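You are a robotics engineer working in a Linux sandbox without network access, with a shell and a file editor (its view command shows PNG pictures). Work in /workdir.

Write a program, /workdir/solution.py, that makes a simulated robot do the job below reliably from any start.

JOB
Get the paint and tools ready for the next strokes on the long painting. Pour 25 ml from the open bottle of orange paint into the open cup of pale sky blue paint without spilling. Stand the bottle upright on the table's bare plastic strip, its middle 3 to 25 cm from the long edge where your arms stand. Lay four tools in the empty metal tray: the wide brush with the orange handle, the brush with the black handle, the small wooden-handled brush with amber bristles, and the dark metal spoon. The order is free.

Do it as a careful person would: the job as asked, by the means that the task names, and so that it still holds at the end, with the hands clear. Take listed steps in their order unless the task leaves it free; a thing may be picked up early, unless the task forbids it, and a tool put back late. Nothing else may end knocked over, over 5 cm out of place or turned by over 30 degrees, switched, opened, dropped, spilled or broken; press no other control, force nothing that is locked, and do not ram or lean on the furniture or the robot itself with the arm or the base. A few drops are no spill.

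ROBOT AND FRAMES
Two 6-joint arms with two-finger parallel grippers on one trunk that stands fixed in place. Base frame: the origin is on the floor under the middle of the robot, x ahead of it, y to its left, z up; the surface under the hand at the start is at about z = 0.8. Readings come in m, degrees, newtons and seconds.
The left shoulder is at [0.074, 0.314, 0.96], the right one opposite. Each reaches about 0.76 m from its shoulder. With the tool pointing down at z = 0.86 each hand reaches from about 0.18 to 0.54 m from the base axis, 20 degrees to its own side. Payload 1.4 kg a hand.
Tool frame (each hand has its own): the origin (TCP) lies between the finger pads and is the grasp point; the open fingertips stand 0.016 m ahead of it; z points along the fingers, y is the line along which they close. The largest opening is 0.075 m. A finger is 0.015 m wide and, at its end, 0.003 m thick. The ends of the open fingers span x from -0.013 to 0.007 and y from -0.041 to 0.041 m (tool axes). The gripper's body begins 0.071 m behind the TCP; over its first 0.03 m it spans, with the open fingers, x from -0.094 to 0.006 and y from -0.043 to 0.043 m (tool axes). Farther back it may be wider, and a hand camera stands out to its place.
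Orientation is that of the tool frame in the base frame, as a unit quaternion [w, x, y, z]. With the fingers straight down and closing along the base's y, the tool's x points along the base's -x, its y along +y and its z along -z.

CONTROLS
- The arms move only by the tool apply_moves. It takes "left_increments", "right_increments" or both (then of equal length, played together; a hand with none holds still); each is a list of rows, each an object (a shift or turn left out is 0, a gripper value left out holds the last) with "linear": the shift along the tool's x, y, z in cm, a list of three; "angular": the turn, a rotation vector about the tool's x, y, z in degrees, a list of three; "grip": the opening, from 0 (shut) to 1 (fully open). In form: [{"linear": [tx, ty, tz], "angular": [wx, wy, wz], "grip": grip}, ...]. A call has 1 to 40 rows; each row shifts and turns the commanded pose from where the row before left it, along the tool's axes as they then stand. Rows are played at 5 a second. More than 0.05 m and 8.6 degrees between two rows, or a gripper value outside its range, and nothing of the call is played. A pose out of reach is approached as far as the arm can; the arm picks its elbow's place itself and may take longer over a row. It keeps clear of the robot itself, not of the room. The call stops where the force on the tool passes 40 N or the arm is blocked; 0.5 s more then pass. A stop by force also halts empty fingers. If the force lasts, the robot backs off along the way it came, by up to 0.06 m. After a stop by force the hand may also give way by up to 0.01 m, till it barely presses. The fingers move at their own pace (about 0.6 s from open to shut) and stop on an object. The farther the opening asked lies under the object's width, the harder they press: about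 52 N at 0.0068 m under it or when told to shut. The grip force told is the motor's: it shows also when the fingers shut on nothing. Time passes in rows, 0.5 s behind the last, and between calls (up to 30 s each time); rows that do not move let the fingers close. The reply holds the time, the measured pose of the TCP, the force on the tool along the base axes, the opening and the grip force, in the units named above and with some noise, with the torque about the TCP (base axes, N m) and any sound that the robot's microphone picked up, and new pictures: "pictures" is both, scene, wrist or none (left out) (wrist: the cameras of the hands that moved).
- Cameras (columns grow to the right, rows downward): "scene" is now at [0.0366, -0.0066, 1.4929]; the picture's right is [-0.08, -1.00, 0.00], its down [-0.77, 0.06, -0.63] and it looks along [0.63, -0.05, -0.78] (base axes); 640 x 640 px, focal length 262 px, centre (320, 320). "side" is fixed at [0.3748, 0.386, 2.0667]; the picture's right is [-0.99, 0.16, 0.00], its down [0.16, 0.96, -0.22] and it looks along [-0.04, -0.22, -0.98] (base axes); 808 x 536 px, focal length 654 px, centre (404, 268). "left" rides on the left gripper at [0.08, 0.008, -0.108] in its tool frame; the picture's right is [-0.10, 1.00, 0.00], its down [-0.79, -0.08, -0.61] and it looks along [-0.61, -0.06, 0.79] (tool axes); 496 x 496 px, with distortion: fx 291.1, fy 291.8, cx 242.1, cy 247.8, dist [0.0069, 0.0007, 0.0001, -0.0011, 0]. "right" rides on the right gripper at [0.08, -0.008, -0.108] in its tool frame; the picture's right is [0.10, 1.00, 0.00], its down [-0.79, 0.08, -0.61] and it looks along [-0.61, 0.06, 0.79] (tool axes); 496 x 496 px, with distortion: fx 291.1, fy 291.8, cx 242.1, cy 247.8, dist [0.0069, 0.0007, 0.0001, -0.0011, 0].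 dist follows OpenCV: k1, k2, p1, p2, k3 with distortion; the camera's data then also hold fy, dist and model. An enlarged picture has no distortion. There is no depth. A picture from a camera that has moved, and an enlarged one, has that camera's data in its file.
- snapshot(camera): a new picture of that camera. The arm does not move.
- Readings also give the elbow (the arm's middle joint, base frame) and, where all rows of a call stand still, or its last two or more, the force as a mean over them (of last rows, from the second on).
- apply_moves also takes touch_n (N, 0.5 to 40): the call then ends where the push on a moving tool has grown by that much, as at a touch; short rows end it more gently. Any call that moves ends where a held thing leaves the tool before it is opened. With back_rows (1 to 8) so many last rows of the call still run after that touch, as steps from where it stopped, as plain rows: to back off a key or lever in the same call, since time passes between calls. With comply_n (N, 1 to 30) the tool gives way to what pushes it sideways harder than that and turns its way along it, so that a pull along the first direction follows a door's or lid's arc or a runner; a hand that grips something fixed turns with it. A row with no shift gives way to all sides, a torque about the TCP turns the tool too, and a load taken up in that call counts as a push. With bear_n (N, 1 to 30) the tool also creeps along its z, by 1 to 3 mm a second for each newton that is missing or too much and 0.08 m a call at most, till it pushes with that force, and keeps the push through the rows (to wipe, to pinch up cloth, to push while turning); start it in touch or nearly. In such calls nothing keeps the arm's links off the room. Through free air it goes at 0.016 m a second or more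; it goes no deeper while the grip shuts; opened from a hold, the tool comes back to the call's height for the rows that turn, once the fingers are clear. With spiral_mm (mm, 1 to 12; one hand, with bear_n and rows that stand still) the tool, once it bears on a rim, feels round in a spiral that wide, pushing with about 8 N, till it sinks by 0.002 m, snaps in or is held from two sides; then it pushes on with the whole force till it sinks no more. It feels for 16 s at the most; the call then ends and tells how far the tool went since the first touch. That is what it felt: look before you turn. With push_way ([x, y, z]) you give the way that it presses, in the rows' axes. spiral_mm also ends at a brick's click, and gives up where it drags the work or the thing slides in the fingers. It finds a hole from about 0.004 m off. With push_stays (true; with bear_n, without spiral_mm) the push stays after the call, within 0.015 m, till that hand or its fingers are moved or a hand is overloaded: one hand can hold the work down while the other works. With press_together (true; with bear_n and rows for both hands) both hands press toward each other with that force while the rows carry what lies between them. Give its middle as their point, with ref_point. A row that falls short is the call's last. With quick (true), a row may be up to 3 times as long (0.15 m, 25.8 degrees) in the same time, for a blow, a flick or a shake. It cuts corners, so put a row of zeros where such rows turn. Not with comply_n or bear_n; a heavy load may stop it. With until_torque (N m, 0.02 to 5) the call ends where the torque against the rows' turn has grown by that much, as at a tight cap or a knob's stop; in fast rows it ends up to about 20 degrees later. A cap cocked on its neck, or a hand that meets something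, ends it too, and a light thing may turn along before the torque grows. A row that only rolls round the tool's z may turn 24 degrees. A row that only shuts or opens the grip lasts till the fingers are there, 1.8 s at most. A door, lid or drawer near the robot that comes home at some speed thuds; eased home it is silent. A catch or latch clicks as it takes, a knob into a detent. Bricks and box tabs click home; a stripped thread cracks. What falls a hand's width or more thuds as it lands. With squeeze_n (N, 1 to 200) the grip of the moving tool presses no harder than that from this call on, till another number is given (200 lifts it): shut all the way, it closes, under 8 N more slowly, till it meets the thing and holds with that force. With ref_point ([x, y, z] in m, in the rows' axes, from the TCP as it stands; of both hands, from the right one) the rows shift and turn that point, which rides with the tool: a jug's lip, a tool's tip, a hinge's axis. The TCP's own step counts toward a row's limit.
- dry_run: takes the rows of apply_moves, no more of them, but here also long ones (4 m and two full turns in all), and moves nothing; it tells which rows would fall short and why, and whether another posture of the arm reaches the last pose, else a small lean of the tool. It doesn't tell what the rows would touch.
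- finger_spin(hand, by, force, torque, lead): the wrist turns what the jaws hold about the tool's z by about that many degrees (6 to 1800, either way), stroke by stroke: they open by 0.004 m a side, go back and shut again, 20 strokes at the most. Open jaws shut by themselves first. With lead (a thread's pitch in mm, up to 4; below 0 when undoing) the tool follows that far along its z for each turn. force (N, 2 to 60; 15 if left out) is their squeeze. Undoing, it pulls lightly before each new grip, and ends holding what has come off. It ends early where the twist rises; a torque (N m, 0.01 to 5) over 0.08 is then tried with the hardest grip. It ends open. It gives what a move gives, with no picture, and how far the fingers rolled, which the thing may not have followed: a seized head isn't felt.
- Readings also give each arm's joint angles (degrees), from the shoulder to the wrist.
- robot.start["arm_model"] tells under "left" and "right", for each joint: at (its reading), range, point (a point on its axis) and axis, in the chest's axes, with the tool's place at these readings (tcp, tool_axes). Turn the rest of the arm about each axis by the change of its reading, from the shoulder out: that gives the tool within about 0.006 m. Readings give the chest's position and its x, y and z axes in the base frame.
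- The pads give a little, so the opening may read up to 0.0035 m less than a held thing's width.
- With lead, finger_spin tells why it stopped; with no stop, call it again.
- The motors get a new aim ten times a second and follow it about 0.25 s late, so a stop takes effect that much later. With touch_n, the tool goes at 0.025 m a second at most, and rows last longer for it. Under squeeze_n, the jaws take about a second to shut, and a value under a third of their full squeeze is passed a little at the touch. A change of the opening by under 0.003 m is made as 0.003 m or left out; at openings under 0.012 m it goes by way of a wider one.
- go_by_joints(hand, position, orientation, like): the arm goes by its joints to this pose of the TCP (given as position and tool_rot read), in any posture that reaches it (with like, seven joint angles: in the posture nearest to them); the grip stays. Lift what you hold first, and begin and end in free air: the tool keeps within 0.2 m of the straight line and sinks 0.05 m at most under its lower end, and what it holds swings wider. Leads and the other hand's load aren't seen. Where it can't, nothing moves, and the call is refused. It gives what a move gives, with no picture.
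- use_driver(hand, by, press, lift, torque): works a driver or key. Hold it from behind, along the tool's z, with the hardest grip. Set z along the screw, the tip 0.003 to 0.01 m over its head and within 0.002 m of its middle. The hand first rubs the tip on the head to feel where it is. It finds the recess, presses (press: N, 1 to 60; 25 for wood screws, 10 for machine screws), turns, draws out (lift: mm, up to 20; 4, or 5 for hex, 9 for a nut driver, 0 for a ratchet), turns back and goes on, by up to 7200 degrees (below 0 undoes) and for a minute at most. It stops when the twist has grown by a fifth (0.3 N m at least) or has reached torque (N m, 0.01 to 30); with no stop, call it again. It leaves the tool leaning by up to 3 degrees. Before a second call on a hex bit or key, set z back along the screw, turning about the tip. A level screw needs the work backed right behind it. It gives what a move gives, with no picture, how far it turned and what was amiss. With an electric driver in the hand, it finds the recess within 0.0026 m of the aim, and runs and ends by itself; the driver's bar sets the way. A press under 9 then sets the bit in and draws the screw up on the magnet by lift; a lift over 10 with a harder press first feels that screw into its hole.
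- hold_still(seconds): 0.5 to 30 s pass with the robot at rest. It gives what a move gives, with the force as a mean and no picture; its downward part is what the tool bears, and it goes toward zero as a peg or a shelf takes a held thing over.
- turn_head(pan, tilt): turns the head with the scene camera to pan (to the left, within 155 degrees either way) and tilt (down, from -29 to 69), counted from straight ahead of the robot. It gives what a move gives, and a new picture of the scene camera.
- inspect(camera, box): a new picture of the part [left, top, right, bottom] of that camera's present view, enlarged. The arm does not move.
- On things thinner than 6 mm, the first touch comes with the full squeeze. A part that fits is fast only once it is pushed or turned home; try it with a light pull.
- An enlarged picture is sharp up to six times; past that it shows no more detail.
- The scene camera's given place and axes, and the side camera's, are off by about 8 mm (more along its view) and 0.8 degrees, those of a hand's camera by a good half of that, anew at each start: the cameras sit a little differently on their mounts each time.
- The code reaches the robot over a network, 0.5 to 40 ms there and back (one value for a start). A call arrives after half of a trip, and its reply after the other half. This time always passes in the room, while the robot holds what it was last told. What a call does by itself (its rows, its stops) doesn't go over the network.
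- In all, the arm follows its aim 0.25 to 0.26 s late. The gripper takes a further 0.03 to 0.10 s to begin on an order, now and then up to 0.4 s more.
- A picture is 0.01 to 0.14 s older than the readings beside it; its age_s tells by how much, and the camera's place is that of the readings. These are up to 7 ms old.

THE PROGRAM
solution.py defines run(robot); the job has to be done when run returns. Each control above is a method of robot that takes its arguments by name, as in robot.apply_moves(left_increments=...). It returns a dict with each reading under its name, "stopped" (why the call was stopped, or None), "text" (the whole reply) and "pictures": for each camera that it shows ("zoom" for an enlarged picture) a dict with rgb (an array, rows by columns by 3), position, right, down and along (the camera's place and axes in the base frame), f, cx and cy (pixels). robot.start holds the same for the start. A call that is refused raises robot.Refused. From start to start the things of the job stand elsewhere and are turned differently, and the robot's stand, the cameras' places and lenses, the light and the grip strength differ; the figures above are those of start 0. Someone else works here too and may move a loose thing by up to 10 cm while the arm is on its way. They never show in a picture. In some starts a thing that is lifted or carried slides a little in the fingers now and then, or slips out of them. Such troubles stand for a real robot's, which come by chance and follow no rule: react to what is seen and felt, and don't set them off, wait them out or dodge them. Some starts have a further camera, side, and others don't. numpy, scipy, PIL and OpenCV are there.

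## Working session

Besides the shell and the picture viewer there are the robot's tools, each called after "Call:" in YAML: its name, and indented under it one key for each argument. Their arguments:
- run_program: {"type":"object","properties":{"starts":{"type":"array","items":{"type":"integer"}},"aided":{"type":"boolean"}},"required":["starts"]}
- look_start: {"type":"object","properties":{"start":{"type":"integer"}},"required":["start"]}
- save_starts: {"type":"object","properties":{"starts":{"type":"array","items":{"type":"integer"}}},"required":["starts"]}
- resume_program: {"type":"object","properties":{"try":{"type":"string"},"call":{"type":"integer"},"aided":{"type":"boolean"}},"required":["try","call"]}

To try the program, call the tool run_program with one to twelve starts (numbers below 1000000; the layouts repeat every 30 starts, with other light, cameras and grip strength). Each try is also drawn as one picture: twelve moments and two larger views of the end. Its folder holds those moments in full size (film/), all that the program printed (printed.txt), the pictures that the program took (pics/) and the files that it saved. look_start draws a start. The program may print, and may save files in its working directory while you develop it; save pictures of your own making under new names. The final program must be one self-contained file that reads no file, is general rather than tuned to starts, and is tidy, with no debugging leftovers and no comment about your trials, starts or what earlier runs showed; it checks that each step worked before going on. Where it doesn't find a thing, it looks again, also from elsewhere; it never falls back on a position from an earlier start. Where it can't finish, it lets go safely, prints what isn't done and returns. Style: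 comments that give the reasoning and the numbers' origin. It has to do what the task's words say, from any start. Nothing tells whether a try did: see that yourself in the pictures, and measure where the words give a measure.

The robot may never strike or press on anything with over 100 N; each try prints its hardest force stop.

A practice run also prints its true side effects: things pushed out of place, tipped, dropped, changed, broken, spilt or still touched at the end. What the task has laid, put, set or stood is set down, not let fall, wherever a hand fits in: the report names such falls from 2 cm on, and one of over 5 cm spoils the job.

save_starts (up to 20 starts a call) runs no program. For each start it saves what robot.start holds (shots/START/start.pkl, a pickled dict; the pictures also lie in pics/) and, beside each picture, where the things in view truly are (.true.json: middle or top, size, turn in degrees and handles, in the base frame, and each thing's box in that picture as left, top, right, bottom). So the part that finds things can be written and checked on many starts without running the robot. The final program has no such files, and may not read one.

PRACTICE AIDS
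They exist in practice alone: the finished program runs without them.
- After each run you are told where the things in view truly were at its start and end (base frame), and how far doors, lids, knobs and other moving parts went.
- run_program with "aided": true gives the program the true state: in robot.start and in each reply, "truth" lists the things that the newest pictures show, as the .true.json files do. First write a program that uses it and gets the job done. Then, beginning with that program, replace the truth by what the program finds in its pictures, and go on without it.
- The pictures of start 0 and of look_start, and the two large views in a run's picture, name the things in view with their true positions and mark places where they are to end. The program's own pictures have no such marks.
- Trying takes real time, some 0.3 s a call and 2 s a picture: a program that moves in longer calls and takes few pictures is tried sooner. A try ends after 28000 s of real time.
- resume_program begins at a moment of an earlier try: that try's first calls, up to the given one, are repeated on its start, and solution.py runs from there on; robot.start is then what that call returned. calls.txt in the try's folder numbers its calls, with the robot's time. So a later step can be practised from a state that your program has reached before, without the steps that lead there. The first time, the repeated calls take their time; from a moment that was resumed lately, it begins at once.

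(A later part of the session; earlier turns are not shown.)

```bash
cd /workdir && cat src/dd_gauge.py src/e_plan.py
```

```text
# ---------------------------------------------------------------- how much has been poured
def cup_radius(height):
    """Of the paint in the cup, measured in side views against the cup's height: 25 ml raise it by 6.5 mm."""
    return 0.027 + 0.122 * height


class Gauge:
    """The paint's level in the cup, as the right hand's camera sees it from the side.

    That camera points some degrees off, so its turn and range are first fitted to the paint's body.
    """
    HEIGHTS = np.arange(0.045, 0.09, 0.0001)

    def __init__(self, robot, cup):
        self.robot, self.whole = robot, View(robot.snapshot(camera="right")["pictures"]["right"])
        self.foot = at(cup, TABLE) - self.whole.eye
        self.frame = rot(UP, bearing(self.foot)).T
        line = (self.foot + 0.03 * UP) / np.linalg.norm(self.foot + 0.03 * UP)
        self.axes = np.array([line, self.frame[1], np.cross(line, self.frame[1])])
        self.fit = np.zeros(4)                # roll, tilt and pan in degrees, and metres farther
        self.before, self.base, self.level = None, 0.0, 0.0

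    def points(self, fit, angle, height, out=0.0):
        """On the paint's wall, or so far outside it; angle 0 is its far side."""
        r = cup_radius(height) + out
        local = np.stack(np.broadcast_arrays(r * np.cos(np.radians(angle)), r * np.sin(np.radians(angle)), height), -1)
        ray = (local @ self.frame + self.foot).reshape(-1, 3) + fit[..., None, 3:] * self.axes[0]
        turn = turned(fit[..., :3] * (0, 1, 1) @ self.axes) @ turned(fit[..., :1] * self.axes[0])
        return (self.whole.eye + ray @ np.swapaxes(turn, -1, -2)).reshape(*fit.shape[:-1], *local.shape)

    def zoom(self, low, high):
        """A new picture of the cup between these heights."""
        points = self.points(self.fit, np.arange(0, 360, 45)[:, None], np.array([low, high]), 0.012)
        return View(self.robot.inspect(camera="right", box=self.whole.box(points.reshape(-1, 3)))["pictures"]["zoom"])

    def outline(self, view, fit, gap):
        """The tones just inside and just outside of the flanks and, in the last 12 places, the foot."""
        side, arc = np.linspace(0.005, 0.054, 24), np.linspace(130, 230, 12)
        angle, height = np.concatenate([side * 0 + 95, side * 0 - 95, arc]), np.concatenate([side, side, arc * 0])
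        return [view.read(self.points(fit, angle, height - g * (height == 0), g * (height > 0)))[0] for g in (-gap, gap)]

    def search(self):
        """Finds a patch of the cup's shape and of one bluish colour; returns how sure that is (to about 1)."""
        turns = np.arange(-13, 13.1, 0.4)
        fits = grid([-3, 3], turns, turns, [0]).reshape(-1, 4)
        inner, outer = self.outline(self.whole, fits, 0.004)
        core = self.whole.read(self.points(fits, np.tile([145, 180, 215], 4), np.repeat([0.008, 0.02, 0.032, 0.044], 3)))[0]
        colour = core.mean(1, keepdims=True)
        inside, outside, middle = (np.tanh(np.linalg.norm((x - colour) * (2, 7, 7), axis=-1)).mean(1)
                                   for x in (inner, outer, core))
        scores = (2 * outside - inside - middle) * np.clip((outer[:, -12:] - colour).mean(1) @ (0, 1, 1) / 0.4, 0, 1)
        self.fit = fits[scores.argmax()]
        return float(scores.max())

    def refine(self, view):
        def edges(fit, gap):
            inner, outer = self.outline(view, fit, gap)
            return np.tanh(np.linalg.norm((outer - inner) * (3, 5, 5), axis=-1)).mean(-1) - (fit[..., 3] / 0.15)**2

        scan = np.linspace(-1, 1, 15)
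        for gap, spans in ((0.001, (8, 0.6, 0.7, 0.03)), (0.0005, (2, 0.2, 0.2, 0.015))):
            for moved in ((1, 0, 1, 1), (0, 1, 0, 0)):
                fits = self.fit + grid(*[scan * span if m else [0] for m, span in zip(moved, spans)]).reshape(-1, 4)
                self.fit = fits[edges(fits, gap).argmax()]
        self.fit, _ = climb(lambda fit: edges(fit, 0.0004), self.fit, np.array([0.3, 0.03, 0.03, 0.002]))

    def wall(self):
        """The tones along the cup's far wall in a new picture, in rows by HEIGHTS."""
        return self.zoom(0.04, 0.11).read(self.points(self.fit, np.linspace(-55, 55, 80), self.HEIGHTS[:, None]))[0]

    def find_level(self, wall, counts, least):
        """Sets the level to the best edge among the places that count, if at least so much of it shows."""
        step = np.roll(wall, 4, 0) - np.roll(wall, -4, 0)
        step = step[..., 0] + 0.5 * np.linalg.norm(step[..., 1:], axis=-1)      # paint is brighter, or of another hue
        shown = (np.tanh(step / 0.12) * counts).mean(1)
        row = 8 + shown[8:-8].argmax()
        if shown[row] > least:
            self.level = np.median(self.HEIGHTS[row - 8 + step[row - 8:row + 9].argmax(0)])
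        return shown[row] > least

    def zero(self, calm):
        """Takes the level before the pour; False if the cup or its level doesn't show."""
        if self.search() < 0.4:
            return False
        self.refine(self.zoom(-0.006, 0.1))
        self.before = self.wall()
        found = self.find_level(self.before, (self.HEIGHTS < 0.069)[:, None], 0.6)      # the cup's own ridge is at 71 mm
        self.base = self.level + 0.0007 * calm                # once it ripples, the same paint shows that much higher
        return found

    def poured(self):
        """Millilitres since zero(), or None if the level doesn't show.  Edges in the unchanged background don't count."""
        wall, heights = self.wall(), self.HEIGHTS[:, None]
        change = wall - self.before
        change -= np.median(change[self.HEIGHTS > 0.08].reshape(-1, 3), axis=0)        # the exposure varies
        covered = np.roll(np.tanh(np.linalg.norm(change, axis=-1) / 0.08), 4, 0)
        near = (heights > max(self.level - 0.002, self.base - 0.0015)) & (heights < self.level + 0.004)
        if not self.find_level(wall, near * np.where(heights < self.base, 1, covered), 0.3):
            return None
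        return 1e6 * math.pi * cup_radius((self.base + self.level) / 2)**2 * (self.level - self.base)


# ---------------------------------------------------------------- how the bottle sits in the hand
# lean: of the hand against the bottle; the TCP is so high up its axis and so deep beyond it.
Seat = namedtuple("Seat", "lean height depth")


# Its outline, as for round_outline: both flanks, the foot, and the shoulder beside the neck.
# The flanks go on past the shoulder, where an edge counts against a fit.
SILHOUETTE = np.array([(z, 0.03, side) for z in np.r_[0.004:0.126:0.007, 0.14:0.17:0.007] for side in (1, -1)]
                      + [(0, 0.03, around) for around in np.linspace(-0.8, 0.8, 10)]
                      + [(0.13, 0.03, side * around) for around in (0.6, 0.68, 0.76, 0.84) for side in (1, -1)])


def seated(lean, height, depth):
    """The held bottle's foot and axis in the tool frame; height and depth: one or many."""
    R = tool_axes(0, lean)
    return -(np.multiply.outer(height, UP) + np.multiply.outer(depth, heading(0))) @ R, UP @ R


def find_seat(view, hand, last):
    """The held bottle's Seat, to about 3 degrees and 1 cm, from that hand's picture; and how well it shows."""
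    view.hide(corners((-0.09, -0.07, -0.062), (0.006, 0.07, -0.075)) @ hand.R.T + hand.p, margin=3)
    counts = np.where(SILHOUETTE[:, 0] < 0.135, 1, -1)

    def outline(lean, height, depth, aside, roll, gap):
        """Its wall is a paler margin outside the paint: the edge that counts has no more red beyond it."""
        R = rot(view.eye - hand.p, roll) @ hand.R
        foot, axis = seated(lean, height, depth)
        edge, out = round_outline(view.eye, hand.p + (foot + (0, aside, 0)) @ R.T, R @ axis, SILHOUETTE)
        (inner, seen), (outer, also), (beyond, _) = (view.read(edge + far * out) for far in (-gap, gap, gap + 0.005))
        score = np.tanh((inner - outer)[..., 1] / 0.2) - np.tanh((outer - beyond)[..., 1].clip(0) / 0.4)
        return np.where(seen * also > 0.5, score.clip(0), 0.35) @ counts / counts.sum()

    def fit(start):
        for gap in (0.002, 0.0008):
            start, score = climb(lambda x: outline(*x, gap), start, gap * np.array([1000, 1.5, 1.5, 0.7, 400]))
        return start, score

    leans, places = np.arange(30, 90, 3), grid(np.arange(0.06, 0.125, 0.004), np.arange(-0.024, 0.03, 0.004)).reshape(-1, 2)
    i, j = next(peaks(np.array([outline(lean, *places.T, 0, 0, 0.002) for lean in leans]), 1, 0))
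    near, anywhere = fit((*last, 0, 0)), fit((leans[i], *places[j], 0, 0))
    best, score = anywhere if anywhere[1] > near[1] + 0.06 else near
    return Seat(*best[:3]), score


# ---------------------------------------------------------------- keeping clear of things
# A finger's sections, measured in pictures of the hand: (z, least x, thickness) in the tool frame.
FINGER = [(0.016, -0.010, 0.003), (0.0, -0.022, 0.008), (-0.020, -0.040, 0.014),
          (-0.040, -0.056, 0.022), (-0.055, -0.080, 0.033), (-0.062, -0.097, 0.037)]


def finger_points(opening, side):
    return np.array([(x, side * (opening / 2 + y), z) for z, least, thick in FINGER
                     for x in np.linspace(least, 0.007, 4) for y in (0, thick)])


def hand_points(opening):
    """Points on the fingers, the body, the motor and the camera, in the tool frame."""
    body = grid(np.linspace(-0.094, 0.006, 4), np.linspace(-1, 1, 5) * (opening / 2 + 0.037), [-0.071, -0.1])
    motor = [np.array([-0.044, 0, z]) + 0.035 * heading(a) for z in (-0.13, -0.17, -0.21) for a in range(0, 360, 45)]
    camera = grid([0.04, 0.075, 0.106], [-0.025, 0.025], [-0.095, -0.13])
    return np.vstack([finger_points(opening, 1), finger_points(opening, -1), body.reshape(-1, 3), motor, camera.reshape(-1, 3)])


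HAND = hand_points(OPEN)
# As posts, where dry_run finds them: the arms' bases, and the plate under them with its straight front edge.
BODY = np.array([(0.06, 0.3, 0.07, 0.96), (0.06, -0.3, 0.07, 0.96), (0.18 - 50, 0, 50, 0.845)])


def gaps(points, posts):
    """Distance from the points to each post.  A post is an upright cylinder: (x, y, radius, top)."""
    aside = np.hypot(points[:, None, 0] - posts[:, 0], points[:, None, 1] - posts[:, 1]) - posts[:, 2]
    above = points[:, None, 2] - posts[:, 3]
    return np.where((aside > 0) & (above > 0), np.hypot(aside, above), np.maximum(aside, above)).min(0)


def tool_posts(tool, pose):
    centres = placed(np.outer(tool.beads[:, 0], [1, 0, 0]), pose)
    return np.column_stack([centres[:, :2], tool.beads[:, 1], centres[:, 2] + tool.height])


def tray_posts(pose):
    rim = grid(np.linspace(-1, 1, 21), np.linspace(-1, 1, 15), [0]).reshape(-1, 3)
    rim = placed(rim[np.abs(rim).max(1) == 1] * [*(TRAY_RIM - 0.008), 0], pose)
    return np.column_stack([rim[:, :2], np.tile([0.008, TABLE + TRAY_HEIGHT], (len(rim), 1))])


def joint_path(corners_q, side, step, turn):
    """Poses along straight joint moves, at most step metres and turn degrees apart."""
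    poses = []
    for q0, q1 in zip(corners_q, corners_q[1:]):
        probe = [pose_for(q0 + (q1 - q0) * t, side) for t in np.linspace(0, 1, 5)]
        need = max(max(np.linalg.norm(b[0] - a[0]) / step, np.linalg.norm(turn_of(b[1] @ a[1].T)) / turn)
                   for a, b in zip(probe, probe[1:]))
        n = math.ceil(4 * need - 1e-6)
        poses += [pose_for(q0 + (q1 - q0) * k / n, side) for k in range(1, n + 1)]
    return poses


def nearest_joints(p, R, side):
    """Joints for (p, R); where it is out of reach, for a pose a little nearer or leaning more."""
    inward = heading(bearing(arm_base(side) - p))
    q = next(q for q in (joints_for(p + back * inward, R, side) for back in np.arange(0, 0.4, 0.004)) if q is not None)
    return np.clip(q, LOW + 3, HIGH - 3)


def route(start, end, side, points, posts, step, turn):
    """The lowest way from start to end that keeps the points (tool frame) clear of the posts and the table.

    Returns its poses and the metres of clearance that it lacks.
    """
    def clearances(pose):
        world = points @ pose[1].T + pose[0]
        return np.append(gaps(world, posts), world[:, 2].min() - TABLE)

    # 3 cm covers the errors of the head camera and the arm; next to the ends, no nearer than they are.
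    wanted = np.minimum(0.03, np.minimum(clearances(start), clearances(end)) - 0.003)
    options = []
    for height in (0.0, 0.89, 0.93, 0.97, 1.01, 1.06, 1.11):
        for back in (0.0, 0.07, 0.14):
            ends = [nearest_joints(*pose, side) for pose in (start, end)]
            over = []
            for p, R in (start, end):
                out = at(p - arm_base(side), 0)
                inward = out * min(back, max(0, np.linalg.norm(out) - 0.24)) / np.linalg.norm(out)
                over.append(nearest_joints(at(p, max(p[2], height)) - inward, R, side))
            poses = joint_path([ends[0], *over, ends[1]], side, step, turn)[:-1] + [end]
            lack = max(0.0, max((wanted - clearances(pose)).max() for pose in poses))
            if lack == 0:
                return poses, lack
            options.append((poses, lack))
    return min(options, key=lambda option: option[1])


# ---------------------------------------------------------------- how to take a tool and where to lay it
# along: where on the tool; flip: the hand's yaw against the tool's; lean and roll: the hand's tilt
# along and about the tool's axis.
Hold = namedtuple("Hold", "hand along flip lean roll")
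ToolPlan = namedtuple("ToolPlan", "merit clearance hold")


def opening_for(tool, hold):
    return min(OPEN, tool.width(hold.along) + 0.028)      # 14 mm a side: twice the error left after two looks


def grasp_pose(pose, hold):
    """The fingertips on the table, either side of the tool at pose."""
    R, roll = tool_axes(pose[2] + hold.flip, hold.lean), rot(heading(pose[2]), hold.roll)
    back = 0.007 * math.sin(math.radians(max(hold.lean, 0))) * UP - 0.016 * R[:, 2] * [0.5, 0.5, 1]
    return placed([(hold.along, 0, 0.004)], pose)[0] + roll @ (back - 0.004 * UP), roll @ R


def slots(tool, tray, neighbours):
    """Places on the tray's floor as (merit, (x, y, yaw)): its own lane, with even gaps to what lies there."""
    # The spoon's lane is on the side of the left arm, the only one that reaches the spoon.
    yaw = tray[2] + (0 if heading(tray[2] + 90) @ (arm_base(1) - at(tray, 0)) > 0 else 180)
    spare = TRAY_FLOOR[0] - tool.along[-1] - 0.016
    options = []
    for turn in (0, 180):
        for along in np.unique(np.linspace(-1, 1, 5) * max(spare, 0)):
            for across in np.arange(-0.076, 0.077, 0.004):
                slot = np.array([*placed([(along, across, 0)], (*tray[:2], yaw))[0, :2], yaw + turn])
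                gap = TRAY_FLOOR[1] - abs(across) - tool.half.max()
                if len(neighbours):
                    own = tool_posts(tool, slot)
                    between = np.linalg.norm(own[:, None, :2] - neighbours[:, :2], axis=-1) - own[:, 2:3] - neighbours[:, 2]
                    gap = min(gap, between.min())
                if TRAY_FLOOR[1] - abs(across) > tool.half.max():
                    options.append((300 * min(gap, 0.008) + 60 * min(gap, 0.016) - 90 * abs(across - tool.lane), slot))
    return sorted(options, key=lambda option: -option[0])


def plan_laying(hold, places):
    """The best (merit, slot, hold) to lay a held tool with, or None; rolling it about its axis buys reach."""
    best = None
    for worth, slot in places:
        if best is not None and worth + 0.15 * 18 < best[0]:
            break
        for more in (0, -10, 10, -20, 20):
            rolled = hold._replace(roll=hold.roll + more)
            ease = hold.hand.comfort(*grasp_pose(slot, rolled), 0.05)
            merit = worth + 0.15 * min(ease, 18) - 0.05 * abs(more) - 0.02 * abs(rolled.roll)
            if ease >= 6 and abs(rolled.roll) <= 20 and (best is None or merit > best[0]):
                best = (merit, slot, rolled)
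    return best


def plan_tool(hands, tool, pose, places, posts, tried):
    """The best ToolPlan, or None if no hand can both take the tool and lay it in one of the places.

    After two tries it turns to other holds, which also give the hand's camera another view.
    """
    grasps = []
    # At 40 degrees of lean the hand's camera would touch the tools.
    for hold in map(Hold._make, itertools.product(hands, tool.holds, (0, 180), range(-10, 31, 10), (0, -12, 12))):
        p, R = grasp_pose(pose, hold)
        ease = hold.hand.comfort(p, R, 0.05)
        if ease >= 6:
            points = hand_points(opening_for(tool, hold)) @ R.T + p
            clear = min(gaps(points + rise * UP, posts).min() for rise in (0, 0.04, 0.08))
            if clear < -0.003:                # more than the fingers can nudge aside
                continue
            merit = 400 * min(clear, 0.008) + 100 * min(clear, 0.02) + 0.15 * min(ease, 18)
            merit -= 0.03 * abs(hold.lean - 12) + 0.1 * abs(hold.roll) + 2.5 * (hold.along != tool.holds[0])
            merit -= 2 * sum(old.hand is hold.hand and old.flip == hold.flip and abs(old.lean - hold.lean) < 20 for old in tried[1:])
            grasps.append(ToolPlan(merit, clear, hold))
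    best = None
    for grasp in sorted(grasps, key=lambda grasp: -grasp.merit) if places else ():
        if best is not None and grasp.merit + places[0][0] + 0.15 * 18 < best.merit:
            break
        laying = plan_laying(grasp.hold, places)
        if laying is not None and (best is None or grasp.merit + laying[0] > best.merit):
            best = grasp._replace(merit=grasp.merit + laying[0])
    return best


# ---------------------------------------------------------------- how to take, tip and stand the bottle
# Held lower or with more lean, the hand's camera would meet the table; deeper or with less, its body the neck.
SEATS = Seat(69, 0.085, 0.002), Seat(62, 0.085, 0.0), Seat(55, 0.085, -0.002)
BACKS = (0.10, 0.045, 0.0)                # how far short of the hold the hand stops to look
RIGHT_EYE = np.array([0.08, -0.008, -0.108])      # the right hand's camera in its tool frame (task text)
NECK = 0.018                              # radius of the bottle's mouth


def holding_pose(foot, yaw, seat, back=0.0):
    """The fingers round the upright bottle; or so far back, with its foot in the camera's view."""
    p = foot + (seat.height + 0.15 * back) * UP + (seat.depth - back) * heading(yaw)
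    return p, tool_axes(yaw, seat.lean - 80 * back)


def bottle_points(seat):
    """Points on the held bottle, in the tool frame."""
    p, R = holding_pose(np.zeros(3), 0, seat)
    rings = [(0, 0.03), (0.045, 0.03), (0.09, 0.03), (0.135, 0.03), (BOTTLE.height, NECK)]
    return (np.array([z * UP + r * heading(a) for z, r in rings for a in range(0, 360, 45)]) - p) @ R


def plan_hold(hand, xy, posts, seats=SEATS):
    """The best way to the bottle at xy: (merit, clearance, yaw, seat)."""
    options = []
    for swing in range(-60, 61, 10):
        yaw = bearing(at(xy, 0) - arm_base(hand.side)) + swing
        for seat in seats:
            poses = [holding_pose(at(xy, TABLE), yaw, seat, back) for back in BACKS]
            ease = min(hand.comfort(p, R, 0.04) for p, R in poses)
            if ease > 1:
                clear = min(gaps(HAND @ R.T + p, posts).min() for p, R in poses)
                merit = 400 * min(clear, 0.012) + 80 * min(clear, 0.035) + 0.4 * min(ease, 8) - 0.02 * abs(swing)
                options.append((merit + 0.1 * seat.lean, clear, yaw, seat))
    return max(options, default=None)


def plan_stand(hand, edge, bare, posts, seat):
    """Where to stand the bottle, as (xy, yaw): on bare strip, well inside the 3 to 25 cm that are asked for."""
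    options = []
    for xy in grid(edge + np.arange(0.08, 0.191, 0.0183), np.arange(-0.08, 0.47, 0.025)).reshape(-1, 2):
        room = gaps(at(xy, TABLE)[None], posts).min() - BOTTLE.radius
        plan = plan_hold(hand, xy, posts, [seat]) if room > 0.02 else None
        if plan is not None:
            merit = plan[0] + 100 * min(room, 0.05) - 25 * abs(xy[0] - edge - 0.14) + 15 * bare(xy)
            options.append((merit, xy, plan[2]))
    return max(options, key=lambda option: option[0])[1:] if options else None


def lip_place(cup, way, tilt):
    """Where the lip is to be, with the bottle's body 22 mm clear of the rim.

    Slow paint creeps some 20 mm back under the neck before it falls, so the lip goes a little past the middle.
    """
    over = np.interp(tilt, (40, 60, 70, 80), (0.12, 0.072, 0.057, 0.046))
    return at(cup, TABLE + CUP.height + over) + 0.005 * heading(way)


def pouring_pose(cup, seat, way, twist, tilt):
    """The hand with the bottle tipped toward the heading way; twist: the hand's yaw against that heading."""
    p, R = holding_pose(-BOTTLE.height * UP - NECK * heading(way), way + twist, seat)
    tip = rot(heading(way + 90), tilt)
    return lip_place(cup, way, tilt) + tip @ p, tip @ R


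def plan_pour(hand, cup, seat, posts):
    """The best (way, twist).  Tipped across the head camera's view, the bottle's foot and the cup's foot show."""
    points, options = np.vstack([hand_points(0.06), bottle_points(seat)]), []
    across = bearing(cup) - 110
    for way in across + np.arange(-40, 41, 10):
        for twist in range(0, 46, 5):
            poses = [pouring_pose(cup, seat, way, twist, tilt) for tilt in (40, 55, 70, 88)]
            ease = min(hand.comfort(p, R, 0.02) for p, R in poses)
            if ease > 4:
                clear = min(gaps(points @ R.T + p, posts).min() for p, R in poses)
                merit = 300 * min(clear, 0.02) + 0.2 * min(ease, 20) - 0.04 * abs(way - across) - 0.04 * abs(twist - 20)
                options.append((merit, way, twist))
    return max(options)[1:] if options else None


def watching_poses(hand, cup, posts):
    """Poses of the right hand, best first, from which its camera sees the paint beyond the fingertips.

    The camera looks down by 5 degrees: the paint's far edge then stands clear, and its height hardly
    depends on the camera's.
    """
    options = []
    for swing, far in itertools.product((0, -12, 12, -24, 24), (0.36, 0.32, 0.40, 0.28)):
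        yaw = bearing(at(cup, 0) - arm_base(hand.side)) + swing
        R = tool_axes(yaw, 61)
        p = at(cup, TABLE + 0.068) - far * rot(heading(yaw + 90), 5) @ heading(yaw) - R @ RIGHT_EYE
        ease = hand.comfort(p, R, 0.04)
        if ease > 3 and gaps(HAND @ R.T + p, posts).min() > 0.02:
            options.append((0.3 * min(ease, 10) - 30 * abs(far - 0.35) - 0.08 * abs(swing), swing, (p, R)))
    options.sort(key=lambda option: -option[0])
    return [next(pose for _, other, pose in options if other == swing)
            for swing in dict.fromkeys(option[1] for option in options)]
```

```bash
cd /workdir && cat src/f_bench.py src/g_tools.py
```

```text
# ---------------------------------------------------------------- what is where, and the arms' ways over it
HEAD_POSES = ((5, 58), (25, 50), (-15, 65))      # pan and tilt; the first has the whole strip in view
ROUND = {"bottle": BOTTLE, "cup": CUP}


def usual_tone(table):
    """That of the bare strip, which covers this band of x wherever the robot stands."""
    return np.median(table[(XS > 0.33) & (XS < 0.48)].reshape(-1, 3), axis=0)


class Bench:
    def __init__(self, robot):
        self.robot = robot
        self.hands = self.left, self.right = Hand(robot, "left"), Hand(robot, "right")
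        self.place = {}                       # name: (x, y) or (x, y, yaw), where it was last seen or put
        self.unseen = []                      # what the last survey didn't find
        self.set_down = set()                 # what a hand has set down and hasn't taken up since
        self.offsets = [np.zeros(2)]          # all that the hands have measured
        self.whole = self.view = self.table = self.strip = self.edge = None

    def turn_head(self, pan, tilt):
        self.whole = View(self.robot.turn_head(pan=pan, tilt=tilt)["pictures"]["scene"])

    def zoom(self, points):
        """The part of the head camera's view that holds these points."""
        return View(self.robot.inspect(camera="scene", box=self.whole.box(points))["pictures"]["zoom"])

    def head_view(self):
        return Mosaic([self.zoom(corners((XS[0], y0, TABLE), (0.66, y1, TABLE)))
                       for y0, y1 in ((-0.2, 0.22), (0.19, 0.62), (-0.6, -0.17))])

    def picture(self, hand):
        """A hand's picture; the clearest sight of its fingers sets the camera's place."""
        view = View(self.robot.snapshot(camera=hand.name)["pictures"][hand.name])
        hand.mount = max(hand.mount, fit_mount(view, hand), key=lambda fit: fit[1])
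        view.eye += hand.R @ hand.mount[0]
        return view

    def hand_view(self, hand):
        """A hand's picture without its own fingers and body."""
        view = self.picture(hand)
        for part in (finger_points(hand.width, 1), finger_points(hand.width, -1),
                     corners((-0.09, -0.07, -0.058), (0.006, 0.07, -0.075))):
            view.hide(part @ hand.R.T + hand.p)
        return view

    def other_views(self):
        """With the head turned other ways, then from each hand at two places over the table."""
        for pan, tilt in HEAD_POSES[1:]:
            self.turn_head(pan, tilt)
            view = self.head_view()
            self.turn_head(*HEAD_POSES[0])
            yield view
        for hand, y in itertools.product(self.hands, (0.14, 0.4)):
            p = np.array([self.edge + 0.08, y * hand.side, 1.02])
            self.travel(hand, p, tool_axes(0, 15), opening=OPEN)
            view = self.hand_view(hand)
            self.park(hand)
            yield view

    def locate(self, view, names):
        """Looks for the named things in one view; returns those that it doesn't find.

        The things themselves score about 0.8 or more, look-alikes up to 0.69.  Less will do where a
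        thing was last known to be, since neighbours in the tray spoil its outline.
        """
        table, unseen = from_above(view, TABLE + 0.008), []
        for name in names:
            last = self.place.get(name)
            if name in TOOLS:
                fits = find_tool(view, table, TOOLS[name], last)
            else:
                fits = find_tray(view, last) if name == "tray" else ROUND[name].find(view, usual_tone(table))
            scores = [score + 0.15 * (last is not None and math.dist(pose[:2], last[:2]) < 0.03) for pose, score in fits]
            if max(scores) > 0.72:
                self.place[name] = fits[np.argmax(scores)][0]
            else:
                unseen.append(name)
        return unseen

    def survey(self, names):
        """Finds the table's edge and the named things, with both arms parked."""
        view = self.view = self.head_view()
        self.table = from_above(view, TABLE + 0.008)
        self.strip, self.edge = usual_tone(self.table), find_edge(self.table)
        self.unseen = self.locate(view, names)
        others = self.posts(but=["cap"])
        for xy in find_cap(view, self.strip):
            if gaps(at(xy, TABLE)[None], others).min() > 0.035 and not self.in_tray(xy):
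                self.place["cap"] = xy
                break
        if self.unseen:
            for view in self.other_views():
                self.unseen = self.locate(view, self.unseen)
                if not self.unseen:
                    break

    def confirm(self, name, seen, score):
        """Checks a hand's first sight of a thing against the head camera's.

        The cameras and arms put up to 35 mm between the two, much the same each time.  A new offset
        may as well mean that the thing has been moved, so it only counts once it is seen again.
        """
        offset = seen[:2] - self.place[name][:2]
        if score < 0.62 or np.linalg.norm(offset) > 0.055:
            raise Setback(f"the {name} isn't where it was")
        self.offsets.append(offset)
        if np.linalg.norm(self.offsets[:-1] - offset, axis=1).min() > 0.02:
            raise Setback(f"the {name} needs a second look")

    def take_up(self, name):
        del self.place[name]
        self.set_down.discard(name)

    def put_down(self, name, pose):
        self.place[name] = pose
        self.set_down.add(name)

    def bare(self, xy):
        """How much of the table within 5 cm of xy looks like the strip (0 to 1)."""
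        patch = self.table[np.abs(XS - xy[0]) < 0.05][:, np.abs(YS - xy[1]) < 0.05].reshape(-1, 3)
        even = np.abs(patch[:, 0] - np.median(patch[:, 0])) < 0.12
        return float((even & (np.linalg.norm((patch - self.strip)[:, 1:], axis=1) < 0.15)).mean())

    def in_tray(self, points, inset=0.0):
        if "tray" not in self.place:
            return False
        tray = self.place["tray"]
        local = (np.atleast_2d(points)[:, :2] - tray[:2]) @ rot(UP, tray[2])[:2, :2]
        return bool((np.abs(local) < TRAY_RIM - inset).all())

    def posts(self, but=()):
        """All that stands or lies on the table, as posts; first the painting and the paints behind the strip."""
        posts = [[[0.95, y, 0.27, 0.92] for y in np.arange(-0.3, 0.5, 0.1)]]
        sizes = {"bottle": (BOTTLE.radius, BOTTLE.height), "cup": (CUP.radius, CUP.height), "cap": (0.021, 0.057)}
        for name, pose in self.place.items():
            if name in but:
                continue
            if name in sizes:
                posts.append([[*pose, sizes[name][0], TABLE + sizes[name][1]]])
            else:
                posts.append(tray_posts(pose) if name == "tray" else tool_posts(TOOLS[name], pose))
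        return np.vstack(posts)

    def travel(self, hand, p, R, load=None, **options):
        """To a pose by the lowest clear way; load: points of a held thing in the tool frame."""
        points, pace = hand_points(max(hand.width, options.get("opening", 0))), (0.035, 6.5)
        if load is not None:
            points, pace = np.vstack([points, load]), (0.02, 4.0)
        posts = np.vstack([self.posts() + (*hand.offset[:2], 0, 0), BODY])
        poses, lack = route(hand.goal, (p, R), hand.side, points, posts, *pace)
        if lack > 0.012:
            raise Setback(f"no clear way for the {hand.name} hand")
        hand.play(poses, **options)

    def park(self, hand):
        """Beside the table, out of the head camera's way; higher than the bottle."""
        yaw = 70 * hand.side
        p, R = at(arm_base(hand.side) + 0.24 * heading(yaw), 1.0), tool_axes(yaw, 15)
        for _ in range(3):
            if math.dist(hand.goal[0], p) < 0.005:
                return
            try:
                hand.back_out()
                self.travel(hand, p, R)
            except Setback as setback:
                print(setback)
                hand.way_out = at(hand.p, max(hand.p[2], 1.0)), None


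# ---------------------------------------------------------------- laying a tool
def lies_in_tray(bench, name):
    """Both its ends are seen inside the tray's rim."""
    ends = np.outer(TOOLS[name].along[[0, -1]], [1, 0, 0])
    return name in bench.place and name not in bench.unseen and bench.in_tray(placed(ends, bench.place[name]), 0.006)


def tray_places(bench, name):
    lying = [tool_posts(TOOLS[other], bench.place[other]) for other in TOOLS if other != name and other in bench.place]
    lying = [post for posts in lying for post in posts if bench.in_tray(post)]
    return slots(TOOLS[name], bench.place["tray"], np.array(lying))


def halfway_places(bench, name):
    """Free places on the strip, where the other hand can take a tool over; nearer the tray is better."""
    tool, posts, options = TOOLS[name], bench.posts(but=[name]), []
    for slot in grid(bench.edge + np.array([0.12, 0.16]), np.arange(-0.3, 0.31, 0.03), np.arange(0, 360, 45)).reshape(-1, 3):
        room = gaps(placed(np.outer(tool.beads[:, 0], [1, 0, 0]), slot), posts).min() - tool.half.max()
        if room > 0.015 and not bench.in_tray(slot):
            options.append((100 * min(room, 0.03) - 20 * math.dist(slot[:2], bench.place["tray"][:2]) - 20 * abs(slot[1]), slot))
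    return sorted(options, key=lambda option: -option[0])


class ToolStep:
    """Takes one tool and lays it in one of the places that the function places gives."""

    def __init__(self, bench, name, hold, places):
        self.bench, self.name, self.hold, self.places = bench, name, hold, places
        self.tool, self.hand, self.origin = TOOLS[name], hold.hand, bench.place[name]
        self.least = 0.3 * min(self.tool.width(hold.along), self.tool.height)      # shut farther, the fingers are empty
        self.load = None                      # points of the held tool in the tool frame

    def run(self):
        self.take()
        try:
            self.put(*self.carry())
        except Setback:
            if self.holding():                # better back on the table than left in the hand
                self.hand.back_out()
                self.hover(self.origin, self.hold)
                self.put(self.origin, self.hold)
            raise

    def holding(self):
        return self.load is not None and self.hand.width > self.least

    def look(self, pose, reach):
        self.hand.settle(0.004)
        return spot_tool(self.bench.hand_view(self.hand), self.tool, pose, reach, self.hold.along)

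    def take(self):
        bench, hand, tool, hold = self.bench, self.hand, self.tool, self.hold
        # The first look allows for the head camera's error, the second for what the way down adds.
        pose = self.origin + at(hand.offset, 0)
        p, R = grasp_pose(pose, hold._replace(lean=max(hold.lean, 18)))
        bench.travel(hand, p + 0.085 * UP, R, opening=OPEN)
        pose, score = self.look(pose, 0.06)
        bench.confirm(self.name, pose, score)
        hand.offset, hand.way_out = at(pose - self.origin, 0), hand.goal
        if plan_laying(hold, self.places(bench, self.name)) is None:
            raise Setback(f"the {hand.name} hand wouldn't reach far enough with the {self.name}")
        p, R = grasp_pose(pose, hold)
        hand.move(p + 0.035 * UP, R, opening=opening_for(tool, hold))
        pose, score = self.look(pose, 0.02)
        if score < 0.62:
            raise Setback(f"the {self.name} isn't where it was")
        p, R = grasp_pose(pose, hold)
        hand.move(p + 0.035 * UP, R)
        hand.settle()
        hand.way_out = p + 0.06 * UP, R
        hand.touch_down(p[2])
        hand.grip(0, squeeze_n=200)
        if not self.least < hand.width < tool.width(hold.along) + 0.014:
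            hand.grip(opening_for(tool, hold))
            raise Setback(f"the fingers didn't close on the {self.name}")
        outline = [(a, b * half, up) for a, half in tool.beads for b in (-1, 1) for up in (0, tool.height)]
        hand.offset, self.load = at(pose - self.origin, 0), (placed(outline, pose) - p) @ R
        bench.take_up(self.name)
        hand.back_out()

    def hover(self, pose, hold):
        p, R = grasp_pose(pose, hold)
        self.bench.travel(self.hand, p + self.hand.offset + 0.05 * UP, R, self.load)
        self.hand.settle()

    def carry(self):
        """Over its place, once the tray is seen to be there still; returns that place and the hold."""
        bench = self.bench
        for _ in range(3):
            laying = plan_laying(self.hold, self.places(bench, self.name))
            if laying is None:
                break
            self.hover(*laying[1:])
            tray = bench.place["tray"]
            if tray_stays(bench.view, bench.zoom(corners((*(tray[:2] - 0.2), TABLE), (*(tray[:2] + 0.2), TABLE))), tray):
                return laying[1:]
            self.hover(self.origin, self.hold)
            bench.view = bench.head_view()
            if "tray" in bench.locate(bench.view, ["tray", *(name for name in TOOLS if name in bench.place)]):
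                break
        raise Setback("the tray isn't to be reached or seen")

    def put(self, pose, hold):
        hand = self.hand
        if not self.holding():
            raise Setback(f"the {self.name} has slipped out")
        hand.way_out = hand.goal
        hand.move(hand.goal[0] - 0.01 * UP)
        hand.touch_down(grasp_pose(pose, hold)[0][2])
        hand.grip(hand.width + 0.016)         # no wider, for the neighbours' sake
        self.load = None
        self.bench.put_down(self.name, pose)
        hand.back_out()
```

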